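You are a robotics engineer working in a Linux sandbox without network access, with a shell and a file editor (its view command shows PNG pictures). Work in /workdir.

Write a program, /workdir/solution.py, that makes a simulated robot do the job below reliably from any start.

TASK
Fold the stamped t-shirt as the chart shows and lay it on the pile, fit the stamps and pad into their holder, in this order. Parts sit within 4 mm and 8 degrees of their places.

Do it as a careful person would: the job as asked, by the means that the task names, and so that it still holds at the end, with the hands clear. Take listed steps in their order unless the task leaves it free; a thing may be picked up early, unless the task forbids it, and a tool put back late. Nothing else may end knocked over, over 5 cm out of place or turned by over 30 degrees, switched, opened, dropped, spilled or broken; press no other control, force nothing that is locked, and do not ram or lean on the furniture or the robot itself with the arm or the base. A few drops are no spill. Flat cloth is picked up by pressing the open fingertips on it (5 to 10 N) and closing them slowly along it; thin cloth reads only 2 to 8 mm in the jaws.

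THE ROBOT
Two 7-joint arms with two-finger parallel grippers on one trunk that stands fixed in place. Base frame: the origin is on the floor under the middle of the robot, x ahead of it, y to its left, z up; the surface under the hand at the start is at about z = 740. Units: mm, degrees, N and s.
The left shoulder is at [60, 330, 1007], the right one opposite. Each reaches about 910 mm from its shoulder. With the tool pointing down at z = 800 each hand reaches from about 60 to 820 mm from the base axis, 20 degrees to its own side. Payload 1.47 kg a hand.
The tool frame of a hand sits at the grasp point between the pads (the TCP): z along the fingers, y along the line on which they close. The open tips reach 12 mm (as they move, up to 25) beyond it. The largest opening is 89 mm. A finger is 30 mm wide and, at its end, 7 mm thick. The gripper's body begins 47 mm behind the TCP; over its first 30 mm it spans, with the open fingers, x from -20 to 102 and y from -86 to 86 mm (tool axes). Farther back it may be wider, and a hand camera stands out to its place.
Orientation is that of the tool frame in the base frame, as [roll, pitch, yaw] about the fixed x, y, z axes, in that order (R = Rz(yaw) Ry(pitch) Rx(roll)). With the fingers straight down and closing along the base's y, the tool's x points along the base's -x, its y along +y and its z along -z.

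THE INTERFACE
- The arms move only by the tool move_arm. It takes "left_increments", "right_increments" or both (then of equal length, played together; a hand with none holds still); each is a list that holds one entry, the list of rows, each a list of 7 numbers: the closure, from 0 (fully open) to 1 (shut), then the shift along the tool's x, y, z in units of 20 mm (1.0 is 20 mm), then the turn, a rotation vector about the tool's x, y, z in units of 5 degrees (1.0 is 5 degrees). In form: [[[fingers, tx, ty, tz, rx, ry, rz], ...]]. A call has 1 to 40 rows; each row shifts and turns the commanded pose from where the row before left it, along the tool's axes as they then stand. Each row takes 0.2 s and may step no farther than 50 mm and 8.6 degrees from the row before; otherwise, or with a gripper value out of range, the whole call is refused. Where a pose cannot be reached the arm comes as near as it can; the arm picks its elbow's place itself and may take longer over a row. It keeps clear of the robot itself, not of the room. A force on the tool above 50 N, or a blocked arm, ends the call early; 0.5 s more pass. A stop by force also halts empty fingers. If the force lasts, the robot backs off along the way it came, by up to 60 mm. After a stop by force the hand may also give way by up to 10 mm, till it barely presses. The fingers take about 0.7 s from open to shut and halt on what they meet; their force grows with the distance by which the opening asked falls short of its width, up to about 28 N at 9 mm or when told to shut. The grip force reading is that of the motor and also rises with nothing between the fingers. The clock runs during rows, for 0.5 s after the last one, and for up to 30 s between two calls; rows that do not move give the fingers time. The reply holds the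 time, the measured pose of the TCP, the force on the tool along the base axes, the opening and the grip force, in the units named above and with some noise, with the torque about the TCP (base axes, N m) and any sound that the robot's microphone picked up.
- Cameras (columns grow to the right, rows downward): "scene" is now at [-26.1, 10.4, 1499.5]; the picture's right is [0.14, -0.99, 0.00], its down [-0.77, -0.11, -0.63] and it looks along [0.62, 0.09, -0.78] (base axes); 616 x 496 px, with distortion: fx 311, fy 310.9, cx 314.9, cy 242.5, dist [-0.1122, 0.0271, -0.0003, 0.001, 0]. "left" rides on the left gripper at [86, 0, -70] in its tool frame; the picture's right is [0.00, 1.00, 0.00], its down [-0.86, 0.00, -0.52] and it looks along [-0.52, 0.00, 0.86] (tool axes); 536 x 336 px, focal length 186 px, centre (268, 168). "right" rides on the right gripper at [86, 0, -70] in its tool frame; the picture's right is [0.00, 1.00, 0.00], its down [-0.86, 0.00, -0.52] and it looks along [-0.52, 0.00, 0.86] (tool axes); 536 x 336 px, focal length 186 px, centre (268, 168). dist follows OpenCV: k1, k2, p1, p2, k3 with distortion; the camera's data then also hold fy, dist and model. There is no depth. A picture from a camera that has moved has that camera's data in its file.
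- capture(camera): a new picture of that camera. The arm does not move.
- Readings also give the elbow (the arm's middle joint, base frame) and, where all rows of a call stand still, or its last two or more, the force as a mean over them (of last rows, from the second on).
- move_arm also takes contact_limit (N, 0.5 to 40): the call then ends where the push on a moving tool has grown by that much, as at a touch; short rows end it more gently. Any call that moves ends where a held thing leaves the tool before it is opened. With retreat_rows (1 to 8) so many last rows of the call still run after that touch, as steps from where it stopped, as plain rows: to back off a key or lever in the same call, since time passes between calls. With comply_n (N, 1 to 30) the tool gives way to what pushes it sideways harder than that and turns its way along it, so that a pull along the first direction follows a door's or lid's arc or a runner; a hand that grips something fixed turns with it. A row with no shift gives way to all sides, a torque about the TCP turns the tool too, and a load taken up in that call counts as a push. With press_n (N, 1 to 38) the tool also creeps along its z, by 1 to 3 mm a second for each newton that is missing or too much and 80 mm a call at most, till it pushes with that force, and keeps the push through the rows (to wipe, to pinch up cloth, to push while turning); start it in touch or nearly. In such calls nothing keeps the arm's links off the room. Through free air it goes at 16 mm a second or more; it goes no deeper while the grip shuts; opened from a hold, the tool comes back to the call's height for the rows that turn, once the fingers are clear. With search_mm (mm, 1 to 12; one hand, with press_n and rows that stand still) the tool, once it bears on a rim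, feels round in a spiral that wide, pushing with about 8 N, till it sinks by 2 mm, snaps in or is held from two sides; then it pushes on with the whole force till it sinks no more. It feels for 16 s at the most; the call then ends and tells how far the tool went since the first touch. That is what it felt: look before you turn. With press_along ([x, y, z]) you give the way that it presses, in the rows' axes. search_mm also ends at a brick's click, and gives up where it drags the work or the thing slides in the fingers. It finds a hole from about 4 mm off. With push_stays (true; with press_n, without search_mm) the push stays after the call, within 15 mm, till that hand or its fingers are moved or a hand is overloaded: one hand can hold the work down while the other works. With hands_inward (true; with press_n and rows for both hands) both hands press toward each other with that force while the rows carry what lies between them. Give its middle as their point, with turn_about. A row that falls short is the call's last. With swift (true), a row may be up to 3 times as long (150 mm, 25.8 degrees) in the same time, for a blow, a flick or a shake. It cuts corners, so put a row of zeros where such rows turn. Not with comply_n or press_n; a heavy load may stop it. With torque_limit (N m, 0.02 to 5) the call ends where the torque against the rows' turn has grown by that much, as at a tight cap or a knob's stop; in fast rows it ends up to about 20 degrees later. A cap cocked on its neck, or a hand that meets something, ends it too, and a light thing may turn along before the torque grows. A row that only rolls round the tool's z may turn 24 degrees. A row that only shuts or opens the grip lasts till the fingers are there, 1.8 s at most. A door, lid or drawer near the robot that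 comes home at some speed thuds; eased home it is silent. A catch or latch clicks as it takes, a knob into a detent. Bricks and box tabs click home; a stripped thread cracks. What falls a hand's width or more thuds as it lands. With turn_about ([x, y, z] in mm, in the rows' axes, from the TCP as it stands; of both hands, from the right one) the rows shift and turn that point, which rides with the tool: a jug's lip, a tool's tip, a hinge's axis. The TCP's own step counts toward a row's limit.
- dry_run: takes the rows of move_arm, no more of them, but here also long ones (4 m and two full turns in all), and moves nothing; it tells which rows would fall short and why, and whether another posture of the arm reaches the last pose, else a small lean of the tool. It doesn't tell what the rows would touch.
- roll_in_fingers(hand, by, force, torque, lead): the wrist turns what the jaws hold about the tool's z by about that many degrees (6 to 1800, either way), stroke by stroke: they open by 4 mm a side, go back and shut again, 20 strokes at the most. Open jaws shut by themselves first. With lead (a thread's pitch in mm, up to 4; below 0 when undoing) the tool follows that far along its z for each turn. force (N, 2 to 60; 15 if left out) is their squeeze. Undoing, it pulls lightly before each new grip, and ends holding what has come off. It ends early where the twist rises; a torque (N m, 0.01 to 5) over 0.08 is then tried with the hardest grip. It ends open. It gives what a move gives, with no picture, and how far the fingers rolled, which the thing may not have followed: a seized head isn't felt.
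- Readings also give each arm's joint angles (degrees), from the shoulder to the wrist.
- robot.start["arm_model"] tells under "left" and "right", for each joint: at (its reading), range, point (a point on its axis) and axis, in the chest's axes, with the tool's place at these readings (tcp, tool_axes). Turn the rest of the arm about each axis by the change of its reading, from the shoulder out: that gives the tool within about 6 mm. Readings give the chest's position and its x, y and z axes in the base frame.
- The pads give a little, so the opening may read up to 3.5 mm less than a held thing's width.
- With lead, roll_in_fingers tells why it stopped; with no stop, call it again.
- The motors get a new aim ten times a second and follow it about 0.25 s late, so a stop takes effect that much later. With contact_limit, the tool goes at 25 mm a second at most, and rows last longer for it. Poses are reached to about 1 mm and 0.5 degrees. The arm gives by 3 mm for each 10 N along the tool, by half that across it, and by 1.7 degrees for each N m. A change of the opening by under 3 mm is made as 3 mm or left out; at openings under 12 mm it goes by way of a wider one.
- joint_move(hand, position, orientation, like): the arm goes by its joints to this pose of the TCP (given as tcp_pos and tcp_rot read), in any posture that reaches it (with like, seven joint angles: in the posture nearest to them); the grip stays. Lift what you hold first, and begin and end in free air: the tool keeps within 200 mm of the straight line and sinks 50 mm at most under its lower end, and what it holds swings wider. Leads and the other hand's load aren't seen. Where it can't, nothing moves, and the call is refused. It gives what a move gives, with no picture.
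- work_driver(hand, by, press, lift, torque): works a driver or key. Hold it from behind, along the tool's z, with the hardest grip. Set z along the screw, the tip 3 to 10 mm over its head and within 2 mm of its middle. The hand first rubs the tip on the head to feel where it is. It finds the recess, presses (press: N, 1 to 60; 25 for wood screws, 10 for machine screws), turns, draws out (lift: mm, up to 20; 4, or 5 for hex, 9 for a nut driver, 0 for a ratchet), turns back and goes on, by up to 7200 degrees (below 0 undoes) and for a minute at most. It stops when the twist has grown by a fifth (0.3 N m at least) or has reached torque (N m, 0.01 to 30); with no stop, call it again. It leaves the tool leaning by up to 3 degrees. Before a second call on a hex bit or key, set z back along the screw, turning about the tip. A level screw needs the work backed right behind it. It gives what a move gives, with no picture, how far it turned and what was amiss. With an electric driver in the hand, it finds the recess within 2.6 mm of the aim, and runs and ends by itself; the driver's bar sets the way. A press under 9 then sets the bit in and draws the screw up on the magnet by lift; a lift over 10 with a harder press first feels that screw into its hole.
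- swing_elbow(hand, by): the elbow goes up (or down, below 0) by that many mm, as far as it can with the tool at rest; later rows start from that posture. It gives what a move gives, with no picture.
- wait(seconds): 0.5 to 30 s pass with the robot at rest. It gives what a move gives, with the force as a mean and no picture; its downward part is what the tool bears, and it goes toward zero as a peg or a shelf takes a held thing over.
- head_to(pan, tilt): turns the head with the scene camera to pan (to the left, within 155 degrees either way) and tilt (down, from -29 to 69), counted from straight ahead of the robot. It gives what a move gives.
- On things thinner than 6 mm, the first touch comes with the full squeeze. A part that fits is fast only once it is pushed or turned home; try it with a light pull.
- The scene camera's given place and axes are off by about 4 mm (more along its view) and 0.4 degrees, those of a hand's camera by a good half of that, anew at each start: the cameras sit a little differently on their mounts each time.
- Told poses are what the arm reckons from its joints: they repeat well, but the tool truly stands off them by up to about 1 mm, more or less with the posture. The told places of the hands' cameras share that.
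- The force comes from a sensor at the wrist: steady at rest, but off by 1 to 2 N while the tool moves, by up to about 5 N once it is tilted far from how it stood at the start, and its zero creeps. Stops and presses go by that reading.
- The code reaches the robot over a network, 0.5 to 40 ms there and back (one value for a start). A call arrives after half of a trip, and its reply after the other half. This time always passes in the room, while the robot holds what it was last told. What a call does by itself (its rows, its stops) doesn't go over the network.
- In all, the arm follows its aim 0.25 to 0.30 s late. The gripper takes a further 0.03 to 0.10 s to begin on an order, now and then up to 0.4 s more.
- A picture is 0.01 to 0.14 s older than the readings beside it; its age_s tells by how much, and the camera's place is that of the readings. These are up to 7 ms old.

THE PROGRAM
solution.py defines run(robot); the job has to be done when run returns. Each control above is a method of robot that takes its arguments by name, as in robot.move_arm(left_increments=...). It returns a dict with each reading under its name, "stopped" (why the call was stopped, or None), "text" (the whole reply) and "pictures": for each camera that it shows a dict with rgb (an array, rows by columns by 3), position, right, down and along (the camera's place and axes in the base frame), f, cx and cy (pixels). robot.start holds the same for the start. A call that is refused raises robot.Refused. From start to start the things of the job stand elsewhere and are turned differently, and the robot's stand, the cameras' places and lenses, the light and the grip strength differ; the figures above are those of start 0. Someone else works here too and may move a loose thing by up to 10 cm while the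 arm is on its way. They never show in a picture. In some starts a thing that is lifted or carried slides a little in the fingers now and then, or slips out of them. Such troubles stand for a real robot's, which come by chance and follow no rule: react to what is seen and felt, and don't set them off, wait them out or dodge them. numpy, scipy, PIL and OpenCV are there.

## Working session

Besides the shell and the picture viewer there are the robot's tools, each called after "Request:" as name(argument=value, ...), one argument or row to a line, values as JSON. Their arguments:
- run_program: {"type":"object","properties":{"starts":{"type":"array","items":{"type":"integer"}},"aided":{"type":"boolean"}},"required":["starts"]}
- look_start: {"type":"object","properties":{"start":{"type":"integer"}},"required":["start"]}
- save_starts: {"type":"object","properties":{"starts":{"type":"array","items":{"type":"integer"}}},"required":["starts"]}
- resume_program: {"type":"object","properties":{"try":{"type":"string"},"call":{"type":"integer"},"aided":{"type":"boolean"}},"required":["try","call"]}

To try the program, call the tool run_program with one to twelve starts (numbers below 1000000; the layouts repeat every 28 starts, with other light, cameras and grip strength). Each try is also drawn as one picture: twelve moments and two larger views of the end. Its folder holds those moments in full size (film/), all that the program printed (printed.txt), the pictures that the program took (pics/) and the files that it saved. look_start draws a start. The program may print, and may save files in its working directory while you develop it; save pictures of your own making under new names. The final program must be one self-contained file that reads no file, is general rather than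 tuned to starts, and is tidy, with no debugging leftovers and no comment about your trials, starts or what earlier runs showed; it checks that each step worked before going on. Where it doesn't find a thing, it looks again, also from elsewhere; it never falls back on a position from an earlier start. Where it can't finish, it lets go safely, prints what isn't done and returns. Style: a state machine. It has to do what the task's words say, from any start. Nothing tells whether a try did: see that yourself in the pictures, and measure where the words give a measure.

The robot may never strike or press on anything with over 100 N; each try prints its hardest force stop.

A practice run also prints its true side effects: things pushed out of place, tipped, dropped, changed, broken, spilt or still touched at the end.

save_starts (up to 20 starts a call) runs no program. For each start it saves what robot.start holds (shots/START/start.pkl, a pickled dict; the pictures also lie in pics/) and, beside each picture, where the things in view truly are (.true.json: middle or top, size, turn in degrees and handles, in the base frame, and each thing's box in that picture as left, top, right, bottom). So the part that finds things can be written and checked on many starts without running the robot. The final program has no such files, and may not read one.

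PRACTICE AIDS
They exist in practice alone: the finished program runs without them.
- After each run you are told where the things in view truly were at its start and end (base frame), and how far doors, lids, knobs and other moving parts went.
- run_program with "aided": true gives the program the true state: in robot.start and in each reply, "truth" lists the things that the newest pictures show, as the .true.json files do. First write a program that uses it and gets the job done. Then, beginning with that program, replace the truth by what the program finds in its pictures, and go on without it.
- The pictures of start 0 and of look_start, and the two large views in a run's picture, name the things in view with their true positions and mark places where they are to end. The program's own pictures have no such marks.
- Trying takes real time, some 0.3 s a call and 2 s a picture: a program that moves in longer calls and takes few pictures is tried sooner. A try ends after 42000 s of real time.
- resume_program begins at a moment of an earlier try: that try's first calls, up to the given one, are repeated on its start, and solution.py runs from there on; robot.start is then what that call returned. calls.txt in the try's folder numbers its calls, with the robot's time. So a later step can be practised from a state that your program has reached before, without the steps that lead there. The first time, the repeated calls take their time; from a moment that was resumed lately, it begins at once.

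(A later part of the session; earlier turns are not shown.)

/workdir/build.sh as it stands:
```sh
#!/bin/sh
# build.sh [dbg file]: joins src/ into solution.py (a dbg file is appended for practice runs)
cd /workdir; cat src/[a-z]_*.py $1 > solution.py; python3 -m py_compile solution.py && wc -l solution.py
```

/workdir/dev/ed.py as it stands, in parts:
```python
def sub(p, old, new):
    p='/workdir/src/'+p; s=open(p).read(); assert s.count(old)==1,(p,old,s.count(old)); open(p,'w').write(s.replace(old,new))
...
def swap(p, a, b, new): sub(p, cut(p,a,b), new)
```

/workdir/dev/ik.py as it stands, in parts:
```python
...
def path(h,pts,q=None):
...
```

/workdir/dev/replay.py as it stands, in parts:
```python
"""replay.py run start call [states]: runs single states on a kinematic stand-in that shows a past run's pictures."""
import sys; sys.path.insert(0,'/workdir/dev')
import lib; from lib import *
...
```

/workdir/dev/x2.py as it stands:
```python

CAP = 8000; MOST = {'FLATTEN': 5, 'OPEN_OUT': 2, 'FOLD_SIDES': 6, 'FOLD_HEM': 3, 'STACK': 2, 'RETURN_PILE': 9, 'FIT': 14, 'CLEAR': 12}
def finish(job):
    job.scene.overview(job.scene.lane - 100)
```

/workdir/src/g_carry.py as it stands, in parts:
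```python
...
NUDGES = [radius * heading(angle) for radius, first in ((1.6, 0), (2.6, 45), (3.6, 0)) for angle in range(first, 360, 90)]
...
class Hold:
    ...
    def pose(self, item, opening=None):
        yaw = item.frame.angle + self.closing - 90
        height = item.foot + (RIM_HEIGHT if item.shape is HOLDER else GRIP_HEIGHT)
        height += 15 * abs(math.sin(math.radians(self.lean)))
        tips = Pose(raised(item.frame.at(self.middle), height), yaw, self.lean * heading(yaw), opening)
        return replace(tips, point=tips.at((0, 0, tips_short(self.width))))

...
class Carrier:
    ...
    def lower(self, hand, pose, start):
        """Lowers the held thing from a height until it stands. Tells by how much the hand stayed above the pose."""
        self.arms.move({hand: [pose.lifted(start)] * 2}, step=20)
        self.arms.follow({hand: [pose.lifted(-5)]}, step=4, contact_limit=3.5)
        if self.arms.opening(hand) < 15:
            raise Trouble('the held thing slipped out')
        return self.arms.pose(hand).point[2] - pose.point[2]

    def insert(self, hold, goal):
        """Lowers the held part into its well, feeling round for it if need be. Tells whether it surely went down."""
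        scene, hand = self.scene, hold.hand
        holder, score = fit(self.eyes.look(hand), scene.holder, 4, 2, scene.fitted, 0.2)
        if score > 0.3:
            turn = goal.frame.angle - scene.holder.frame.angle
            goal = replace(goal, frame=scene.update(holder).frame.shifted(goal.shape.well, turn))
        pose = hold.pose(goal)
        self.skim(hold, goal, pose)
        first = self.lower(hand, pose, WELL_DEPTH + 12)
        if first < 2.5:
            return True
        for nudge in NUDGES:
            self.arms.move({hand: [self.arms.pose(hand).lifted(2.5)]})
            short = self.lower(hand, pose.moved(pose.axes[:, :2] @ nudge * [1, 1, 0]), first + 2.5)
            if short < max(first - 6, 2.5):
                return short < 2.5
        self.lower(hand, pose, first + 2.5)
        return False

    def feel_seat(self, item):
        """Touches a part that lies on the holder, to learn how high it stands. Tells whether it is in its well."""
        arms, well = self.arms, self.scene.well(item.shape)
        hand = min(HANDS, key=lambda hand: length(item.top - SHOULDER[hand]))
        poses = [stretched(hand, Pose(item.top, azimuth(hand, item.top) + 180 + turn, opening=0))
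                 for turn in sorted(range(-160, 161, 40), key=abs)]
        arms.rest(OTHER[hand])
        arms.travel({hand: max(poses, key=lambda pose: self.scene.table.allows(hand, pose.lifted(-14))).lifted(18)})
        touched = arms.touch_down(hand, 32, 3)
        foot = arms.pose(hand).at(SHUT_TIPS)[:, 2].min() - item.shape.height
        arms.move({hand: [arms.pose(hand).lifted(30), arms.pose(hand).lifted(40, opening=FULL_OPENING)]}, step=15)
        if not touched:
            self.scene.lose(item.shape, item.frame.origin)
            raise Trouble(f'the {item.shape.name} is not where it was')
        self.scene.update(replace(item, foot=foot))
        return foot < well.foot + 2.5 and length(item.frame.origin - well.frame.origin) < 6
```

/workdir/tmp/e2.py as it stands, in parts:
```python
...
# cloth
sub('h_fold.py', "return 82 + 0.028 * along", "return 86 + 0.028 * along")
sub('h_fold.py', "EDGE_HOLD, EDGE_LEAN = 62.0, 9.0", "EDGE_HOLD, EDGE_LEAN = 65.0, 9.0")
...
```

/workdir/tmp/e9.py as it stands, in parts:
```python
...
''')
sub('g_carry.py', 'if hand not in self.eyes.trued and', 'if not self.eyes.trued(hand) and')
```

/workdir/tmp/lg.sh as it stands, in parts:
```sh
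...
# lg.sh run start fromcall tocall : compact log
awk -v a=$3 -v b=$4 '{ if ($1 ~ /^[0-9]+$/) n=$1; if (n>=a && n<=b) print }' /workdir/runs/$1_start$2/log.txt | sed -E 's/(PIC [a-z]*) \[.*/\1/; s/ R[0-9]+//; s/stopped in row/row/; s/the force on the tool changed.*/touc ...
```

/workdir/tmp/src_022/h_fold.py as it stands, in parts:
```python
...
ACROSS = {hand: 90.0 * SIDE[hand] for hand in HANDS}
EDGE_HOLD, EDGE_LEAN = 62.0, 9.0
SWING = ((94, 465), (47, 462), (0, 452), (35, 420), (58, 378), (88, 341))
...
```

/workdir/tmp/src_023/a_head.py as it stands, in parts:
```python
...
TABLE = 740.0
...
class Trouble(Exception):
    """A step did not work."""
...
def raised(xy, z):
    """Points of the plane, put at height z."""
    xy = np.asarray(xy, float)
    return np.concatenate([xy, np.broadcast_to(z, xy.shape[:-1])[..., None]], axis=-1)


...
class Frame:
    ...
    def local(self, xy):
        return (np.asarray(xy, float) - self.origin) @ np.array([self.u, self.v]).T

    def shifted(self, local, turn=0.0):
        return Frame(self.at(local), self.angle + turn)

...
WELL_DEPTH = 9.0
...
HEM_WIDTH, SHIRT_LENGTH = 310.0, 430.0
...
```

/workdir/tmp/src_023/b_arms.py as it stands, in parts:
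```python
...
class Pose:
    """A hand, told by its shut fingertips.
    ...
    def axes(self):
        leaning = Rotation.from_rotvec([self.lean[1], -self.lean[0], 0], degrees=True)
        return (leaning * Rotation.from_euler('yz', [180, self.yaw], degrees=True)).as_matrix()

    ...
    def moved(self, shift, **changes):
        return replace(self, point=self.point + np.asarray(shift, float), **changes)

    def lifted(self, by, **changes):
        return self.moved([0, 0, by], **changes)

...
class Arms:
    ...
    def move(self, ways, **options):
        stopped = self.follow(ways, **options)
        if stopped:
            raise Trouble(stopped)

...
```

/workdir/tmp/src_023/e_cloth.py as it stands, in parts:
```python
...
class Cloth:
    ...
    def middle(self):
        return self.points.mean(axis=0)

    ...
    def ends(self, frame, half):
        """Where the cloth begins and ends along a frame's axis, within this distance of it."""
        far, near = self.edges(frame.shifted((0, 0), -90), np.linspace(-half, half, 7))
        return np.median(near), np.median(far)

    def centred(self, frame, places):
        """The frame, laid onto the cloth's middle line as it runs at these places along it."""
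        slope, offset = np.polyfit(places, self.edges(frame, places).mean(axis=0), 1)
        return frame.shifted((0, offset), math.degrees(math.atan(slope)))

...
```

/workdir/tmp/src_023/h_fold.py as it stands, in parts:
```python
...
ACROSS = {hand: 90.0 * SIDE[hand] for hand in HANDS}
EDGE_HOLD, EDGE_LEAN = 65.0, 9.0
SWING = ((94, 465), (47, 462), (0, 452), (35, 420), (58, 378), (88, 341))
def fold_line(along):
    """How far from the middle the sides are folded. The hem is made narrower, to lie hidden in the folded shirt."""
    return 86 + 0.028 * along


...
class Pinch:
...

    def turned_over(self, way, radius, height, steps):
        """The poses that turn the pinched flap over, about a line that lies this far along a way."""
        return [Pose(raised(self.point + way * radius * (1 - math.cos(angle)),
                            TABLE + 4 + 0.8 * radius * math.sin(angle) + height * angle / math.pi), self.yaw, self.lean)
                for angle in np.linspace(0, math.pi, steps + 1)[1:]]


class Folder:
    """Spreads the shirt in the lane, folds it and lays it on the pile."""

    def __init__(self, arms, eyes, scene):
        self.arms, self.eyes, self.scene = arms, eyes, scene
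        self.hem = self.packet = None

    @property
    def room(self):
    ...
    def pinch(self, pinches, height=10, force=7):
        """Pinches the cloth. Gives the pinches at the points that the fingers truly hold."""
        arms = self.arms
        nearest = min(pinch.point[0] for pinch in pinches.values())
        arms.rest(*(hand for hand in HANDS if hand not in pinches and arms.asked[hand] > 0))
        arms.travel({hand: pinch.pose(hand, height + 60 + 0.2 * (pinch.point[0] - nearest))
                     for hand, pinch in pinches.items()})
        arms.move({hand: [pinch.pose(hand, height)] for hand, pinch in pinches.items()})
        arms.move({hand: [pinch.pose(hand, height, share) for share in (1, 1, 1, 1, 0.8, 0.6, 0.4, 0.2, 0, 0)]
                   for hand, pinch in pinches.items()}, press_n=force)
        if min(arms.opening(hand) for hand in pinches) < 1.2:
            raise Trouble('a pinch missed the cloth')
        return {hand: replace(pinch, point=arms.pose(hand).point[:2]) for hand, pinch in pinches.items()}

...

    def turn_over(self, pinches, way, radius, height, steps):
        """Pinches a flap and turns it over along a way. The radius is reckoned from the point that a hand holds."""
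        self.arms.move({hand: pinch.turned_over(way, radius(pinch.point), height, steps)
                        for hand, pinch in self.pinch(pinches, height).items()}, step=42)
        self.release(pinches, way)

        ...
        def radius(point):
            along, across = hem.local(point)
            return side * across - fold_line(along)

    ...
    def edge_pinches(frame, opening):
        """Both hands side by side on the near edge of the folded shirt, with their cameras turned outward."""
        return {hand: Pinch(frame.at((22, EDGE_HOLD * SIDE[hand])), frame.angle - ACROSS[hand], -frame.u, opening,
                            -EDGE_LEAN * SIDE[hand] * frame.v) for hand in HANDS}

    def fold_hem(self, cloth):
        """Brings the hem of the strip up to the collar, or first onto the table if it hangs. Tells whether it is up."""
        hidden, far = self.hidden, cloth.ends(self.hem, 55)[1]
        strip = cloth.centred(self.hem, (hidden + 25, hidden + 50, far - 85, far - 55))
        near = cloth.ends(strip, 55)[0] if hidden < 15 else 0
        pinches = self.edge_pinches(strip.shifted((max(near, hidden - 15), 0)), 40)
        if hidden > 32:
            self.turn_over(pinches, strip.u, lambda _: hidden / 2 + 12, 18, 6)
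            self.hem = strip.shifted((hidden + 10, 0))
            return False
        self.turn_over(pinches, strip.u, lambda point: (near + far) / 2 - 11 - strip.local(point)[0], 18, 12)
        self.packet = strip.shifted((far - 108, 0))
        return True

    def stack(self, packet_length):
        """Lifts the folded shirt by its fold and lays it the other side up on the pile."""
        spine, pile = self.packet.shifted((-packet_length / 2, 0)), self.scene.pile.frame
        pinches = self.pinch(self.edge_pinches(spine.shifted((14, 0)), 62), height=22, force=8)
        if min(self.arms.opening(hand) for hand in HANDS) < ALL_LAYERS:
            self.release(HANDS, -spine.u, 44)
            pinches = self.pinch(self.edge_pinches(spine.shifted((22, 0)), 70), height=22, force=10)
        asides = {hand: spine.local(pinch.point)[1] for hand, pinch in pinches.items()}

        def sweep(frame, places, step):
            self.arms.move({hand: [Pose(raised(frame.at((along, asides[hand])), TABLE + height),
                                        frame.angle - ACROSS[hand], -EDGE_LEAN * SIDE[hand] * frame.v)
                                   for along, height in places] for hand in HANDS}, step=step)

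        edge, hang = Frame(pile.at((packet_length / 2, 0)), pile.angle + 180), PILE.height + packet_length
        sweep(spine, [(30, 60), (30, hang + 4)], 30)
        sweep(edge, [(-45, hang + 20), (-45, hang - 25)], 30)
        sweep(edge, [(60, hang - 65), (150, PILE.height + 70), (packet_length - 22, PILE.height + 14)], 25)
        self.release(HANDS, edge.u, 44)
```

View /workdir/tmp/a.png

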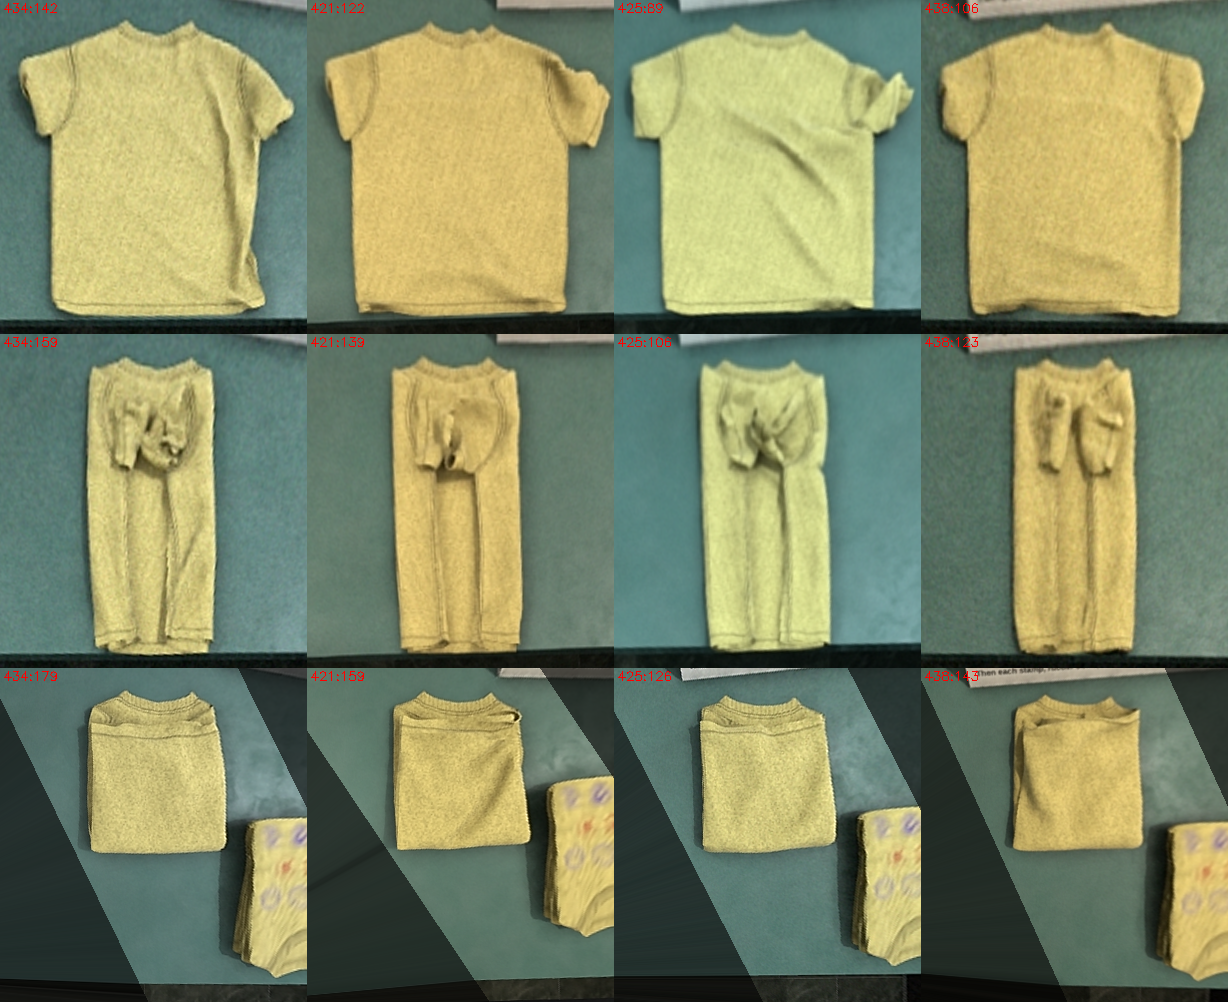

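```bash
cd /workdir && cat > tmp/e10.py <<'EOF'
import sys; sys.path.insert(0,'/workdir/dev')
from ed import *
F='h_fold.py'
sub(F,'EDGE_HOLD, EDGE_LEAN = 65.0, 9.0','EDGE_HOLD, EDGE_LEAN = 62.0, 9.0')
sub(F,'return 86 + 0.028 * along','return 84 + 0.028 * along')
swap(F,'    def turned_over(','class Folder','''    def deeper(self, by):
        return replace(self, point=self.point - by * self.way, opening=self.opening + 1.5 * by)

    def turned_over(self, way, radius, height, steps, slack):
        """The poses that turn the pinched flap over, about a line that lies this far along a way, and take up its slack."""
        rise = 0.8 * radius + 0.4 * slack
        return [Pose(raised(self.point + way * radius * (1 - math.cos(angle)),
                            TABLE + 4 + rise * math.sin(angle) + height * angle / math.pi), self.yaw, self.lean)
                for angle in np.linspace(0, math.pi, steps + 1)[1:]]


''')
sub(F,'''        self.hem = self.packet = None
''','''        self.hem = self.packet = None
        self.misses = 0
''')
sub(F,'''        """Pinches the cloth. Gives the pinches at the points that the fingers truly hold."""
        arms = self.arms
''','''        """Pinches the cloth, with a deeper bite after a miss. Gives the pinches at the points that the fingers hold."""
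        arms = self.arms
        pinches = {hand: pinch.deeper(6 * min(self.misses, 2)) for hand, pinch in pinches.items()}
''')
sub(F,'''for share in (1, 1, 1, 1, 0.8, 0.6, 0.4, 0.2, 0, 0)]''','''for share in [1] * 7 + [0.8, 0.6, 0.4, 0.2, 0, 0]]''')
sub(F,'''            raise Trouble('a pinch missed the cloth')
''','''            self.misses += 1
            raise Trouble('a pinch missed the cloth')
        self.misses = 0
''')
sub(F,'''    def turn_over(self, pinches, way, radius, height, steps):''','''    def turn_over(self, pinches, way, radius, height, steps, slack=0):''')
sub(F,'''pinch.turned_over(way, radius(pinch.point), height, steps)''','''pinch.turned_over(way, radius(pinch.point), height, steps, slack)''')
swap(F,'    def fold_hem(','    def stack(','''    def fold_hem(self, cloth):
        """Brings the hem of the strip up to the collar. Tells whether it is up.

        A hem that hangs far over the edge is first drawn onto the table; the slack rises in an arch toward the middle.
        """
        hidden, far = self.hidden, cloth.ends(self.hem, 55)[1]
        strip = cloth.centred(self.hem, (hidden + 25, hidden + 50, far - 85, far - 55))
        if hidden > 42:
            self.turn_over(self.edge_pinches(strip.shifted((hidden + 50, 0)), 40), strip.u, lambda _: hidden / 2 - 5, 18, 6)
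            self.hem = strip.shifted((hidden, 0))
            return False
        near = cloth.ends(strip, 55)[0] if hidden < 15 else 0
        self.turn_over(self.edge_pinches(strip.shifted((max(near, hidden - 15) + 2, 0)), 43), strip.u,
                       lambda point: (near + far) / 2 - 11 - strip.local(point)[0], 18, 12, max(SHIRT_LENGTH - far + near, 0))
        self.packet = strip.shifted((far - 108, 0))
        return True

''')
G='g_carry.py'
swap(G,'        first = self.lower(hand, pose, WELL_DEPTH + 12)','    def feel_seat','''        first = short = self.lower(hand, pose, WELL_DEPTH + 12)
        for nudge in [*NUDGES, np.zeros(2)]:
            if short < max(first - 6, WELL_DEPTH - 3):
                break
            self.arms.move({hand: [self.arms.pose(hand).lifted(2.5)]})
            short = self.lower(hand, pose.moved(pose.axes[:, :2] @ nudge * [1, 1, 0]), first + 2.5)
        return short < 2.5

''')
EOF
python3 tmp/e10.py && ./build.sh "dev/log.py dev/x2.py" && V=2 python3 dev/replay.py 023 432 127 133 2>&1 | cut -c1-230 | grep -v '^ *r ' | head -40; V=3 python3 dev/replay.py 023 424 193 2>&1 | cut -c1-230 | grep -v '^ *r ' | head
```

```text
2174 solution.py
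1 travel<rest<overview<fold_hem 3 l[170, 730, 904] o88.7 r[170, -730, 904] o88.7 
2 look_toward<overview<fold_hem PIC scene
  .. centred (188.9,10.4,-3.6)
3 travel<pinch<turn_over<fold_hem 12 l[317, 68, 843] o40.0 r[309, -63, 842] o40.0 
      l [317, 64, 18, 9]
4 pinch<turn_over<fold_hem<fold_hem 2 l[317, 68, 782] o40.0 r[309, -63, 782] o40.0 
      l [317, 64, 18, 9] [317, 64, 18, 9] [317, 64, 18, 9] [317, 64, 18, 9] [325, 64, 18, 9] [333, 63, 18, 9] [335, 63, 18, 9]
5 pinch<turn_over<fold_hem<fold_hem 13 l[335, 67, 782] o4 r[327, -64, 782] o4 
      l [350, 62, 32, 9] [381, 60, 38, 9] [397, 59, 22, 9]
6 turn_over<fold_hem<fold_hem 6 l[397, 63, 786] o4 r[389, -68, 786] o4 
      l [403, 59, 22, 9] [412, 58, 22, 9] [412, 61, 38, 9] [412, 66, 71, 9]
7 release<turn_over<fold_hem<fold_hem 7 l[413, 70, 835] o30.0 r[403, -77, 835] o30.0 
== FOLD_HEM -> State.FOLD_HEM 0.1
1 travel<rest<overview<fold_hem 3 l[170, 730, 904] o88.7 r[170, -730, 904] o88.7 
2 look_toward<overview<fold_hem PIC scene
  .. centred (271.4,11.8,-5.3)
3 travel<pinch<turn_over<fold_hem 12 l[301, 75, 844] o43.0 r[289, -56, 841] o43.0 
      l [300, 71, 18, 9]
4 pinch<turn_over<fold_hem<fold_hem 2 l[301, 75, 781] o43.0 r[289, -56, 781] o43.0 
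      l [300, 71, 18, 9] [300, 71, 18, 9] [300, 71, 18, 9] [300, 71, 18, 9] [309, 71, 18, 9] [318, 70, 18, 9] [320, 70, 18, 9]
5 pinch<turn_over<fold_hem<fold_hem 13 l[320, 73, 781] o4 r[308, -58, 781] o4 
      l [337, 68, 80, 9] [383, 64, 136, 9] [446, 58, 159, 9] [510, 52, 142, 9] [556, 48, 92, 9] [573, 46, 22, 9]
6 turn_over<fold_hem<fold_hem 12 l[573, 50, 786] o4 r[561, -81, 786] o4 
      l [579, 46, 22, 9] [588, 45, 22, 9] [588, 47, 38, 9] [588, 53, 71, 9]
7 release<turn_over<fold_hem<fold_hem 7 l[589, 56, 835] o30.0 r[575, -90, 835] o30.0 
== FOLD_HEM -> State.FETCH_PILE 0.1

1 travel<rest<overview<fold_hem 3 l[170, 730, 904] o88.7 r[170, -730, 904] o88.7 
2 look_toward<overview<fold_hem head_to 
3 look_toward<overview<fold_hem PIC scene
  .. centred (297.4,-73.1,0.5)
4 travel<pinch<turn_over<fold_hem 13 l[292, -7, 841] o43.0 r[293, -139, 841] o43.0 
      l [292, -11, 18, 9]
5 pinch<turn_over<fold_hem<fold_hem 2 l[292, -7, 781] o43.0 r[293, -139, 781] o43.0 
      l [292, -11, 18, 9] [292, -11, 18, 9] [292, -11, 18, 9] [305, -11, 18, 9] [312, -11, 18, 9]
6 pinch<turn_over<fold_hem<fold_hem 13 l[311, -7, 781] o4 r[313, -139, 781] o4 
      l [318, -11, 43, 9] [365, -11, 111, 9] [424, -10, 144, 9] [493, -10, 159, 9] [563, -9, 149, 9] [622, -8, 120, 9]
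```

```bash
cd /workdir && for s in 438 422 436; do echo "## $s"; grep -m1 -B7 -A0 'TROUBLE' runs/023_start$s/log.txt | sed -E 's/ t[0-9]+ R[0-9]+//; s/ j\[[^]]*\]//g' | cut -c1-150; done; cat tmp/hist.py | head -20
```

```text
## 438
== CLEAR call 26 t 43
  .. plan ('holder(681.6,263.4,255.5)', 'holder(676.0,296.0,180.0)', 'left', 90, 0)
27 travel<approach<carry<carry_to_any 11 l[647, 225, 916] o88.7 F[0, 0, 0] 
28 sight<approach<carry<carry_to_any PIC left [[629, -135, 741], [616, -70, 741], [607, -29, 745], [653, -214, 741]] neck [652, -14, 741] top 813.0
  .. sight holder(680.8,264.0,255.7)
29 carry<carry_to_any<set_aside<clear 5 l[655, 270, 789] o88.7 F[0, 0, 0] 
30 carry<carry_to_any<set_aside<clear 1 l[657, 270, 770] o86.7 F[0, 0, 0] STOP stopped in row 1 (left hand): the force on the tool changed by as much 
!! TROUBLE stopped in row 1 (left hand): the force on the tool changed by as much as was asked; the commanded pose now lies on the row's line, as far 
## 422
210 rest<approach<carry<bring joint_move r[169, -727, 903] o88.9 F[0, 0, 0] 
211 travel<approach<carry<bring 11 l[614, 319, 918] o88.5 F[0, 0, 0] 
212 sight<approach<carry<bring PIC left [[676, -455, 786], [676, -553, 790], [668, -538, 796], [616, -475, 799]] neck [738, -517, 778] top 819.0
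  .. sight holder(659.0,295.5,180.2)
213 carry<bring<return_holder 5 l[658, 323, 788] o88.5 F[0, 0, 0] 
214 carry<bring<return_holder 1 l[659, 321, 769] o88.9 F[-2, 1, 4] 
215 grip<carry<bring<return_holder 1 l[664, 316, 781] o0.0 F[0, -4, 18] 
!! TROUBLE the holder is not squarely in the fingers
## 436
  .. plan ('oblong(332.6,259.6,53.5)', 'oblong(292.0,424.0,53.5)', 'left', 90.0, 0)
78 travel<approach<carry<carry_to_any 16 l[359, 295, 834] o67.9 F[-1, -1, 0] 
79 sight<approach<carry<carry_to_any PIC left [[490, -197, 741], [466, -135, 741], [450, -96, 745], [527, -271, 741]] neck [492, -74, 741] top 813.0
  .. sight oblong(332.9,259.7,53.3)
80 carry<carry_to_any<set_aside<clear 4 l[333, 260, 795] o67.9 F[0, 0, 0] 
81 carry<carry_to_any<set_aside<clear 1 l[333, 260, 774] o67.9 F[0, -1, 0] 
82 grip<carry<carry_to_any<set_aside 1 l[334, 260, 774] o0.0 F[0, 0, 0] 
!! TROUBLE the oblong stamp is not squarely in the fingers
# hist.py run start key from to : true places of a part (and holder), when they change by >1.5
import sys; sys.path.insert(0,'/workdir/dev')
from lib import *
run,s,key,a,b=sys.argv[1:6]; T=truths(run,s); last=None; out=[]
for n in sorted(T):
    if not int(a)<=n<=int(b) or key not in T[n]: continue
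    t=T[n][key]; v=np.array([*t['centre'],t['yaw'],t.get('tilt',0)])
    if last is None or np.abs(v-last).max()>1.5: out.append(f"{n}:{v.astype(int).tolist()}".replace(' ','')); last=v
print(' '.join(out))
```

```bash
cd /workdir && python3 tmp/hist.py 023 422 'stamp holder' 20 260; python3 tmp/hist.py 023 436 oblong 0 130;  python3 tmp/hist.py 023 438 'stamp holder' 0 60; for d in runs/022_start* runs/023_start*; do grep -A3 'sight holder' $d/log.txt | grep -E '^[0-9]+ (carry<.* 1 t|grip<)' | sed -E 's/^[0-9]+ [a-z_<]+ 1 t[0-9]+ R[0-9]+ .\[[-0-9]+, [-0-9]+, ([0-9]+)\] j\[[^]]*\] o([0-9.]+) F\[.*, ([-0-9]+)\].*/\1:\2:\3/' | tr '\n' ' '; echo; done | grep -v '^$' | cut -c1-150
```

```text
20:[655,265,748,138,0] 37:[659,297,757,180,1] 39:[659,296,749,180,0] 213:[689,341,748,-179,0] 215:[698,352,748,178,0] 216:[698,348,748,179,0] 228:[656,263,759,138,0] 229:[655,264,757,137,0] 230:[656,263,749,138,0]
0:[333,258,754,-126,0] 80:[315,191,754,-126,0] 95:[294,425,762,-36,0] 97:[293,426,754,-37,0]
0:[682,264,748,-105,0] 29:[671,325,749,-102,0]
766:88.7:0 767:73.6:0 767:88.7:0 767:73.6:2 
766:88.8:0 767:73.5:1 771:89.2:3 783:0.0:8 767:88.8:0 767:73.5:0 
767:88.8:0 767:73.6:1 767:88.8:0 768:73.6:4 
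767:88.7:0 767:73.5:1 768:88.7:0 768:73.5:0 
769:88.7:0 768:73.7:0 769:88.7:0 770:73.7:3 
767:88.8:0 767:73.6:3 767:88.8:0 767:73.6:0 
767:88.9:0 767:73.7:3 767:88.9:0 767:73.7:1 
768:88.9:0 769:73.5:0 768:88.5:0 768:73.5:0 768:88.9:0 768:73.5:0 769:88.5:0 770:73.5:0 
767:88.8:0 768:73.6:0 767:88.8:0 767:73.6:3 
769:88.8:0 769:73.6:0 
767:88.7:0 767:73.5:0 768:88.3:0 768:73.5:0 
770:88.8:0 770:73.6:0 768:88.8:0 768:73.6:0 771:88.4:0 771:73.6:0 770:88.8:0 770:73.6:0 
767:88.7:0 767:73.6:0 767:88.7:0 767:73.6:2 
767:88.9:0 767:73.7:2 769:88.9:4 781:0.0:18 767:88.9:0 767:73.7:0 
767:88.8:0 767:73.6:0 
767:88.8:0 768:73.6:0 766:88.8:0 767:73.6:3 
766:88.7:0 767:73.7:0 
767:88.8:0 767:73.6:0 
768:88.8:0 768:73.6:0 769:88.8:1 769:73.6:1 
767:88.8:0 767:73.7:0 766:88.8:0 767:73.7:0 
770:86.7:0 767:88.7:0 768:73.4:0 
767:88.7:0 767:73.6:2 
766:88.8:0 767:73.6:1 766:88.8:0 767:73.6:1 
767:88.8:0 767:73.6:0 
```

```bash
cd /workdir && rm -rf tmp/src_024; cp -r src tmp/src_024; ./build.sh "dev/log.py dev/x2.py"
```

```text
2174 solution.py
```

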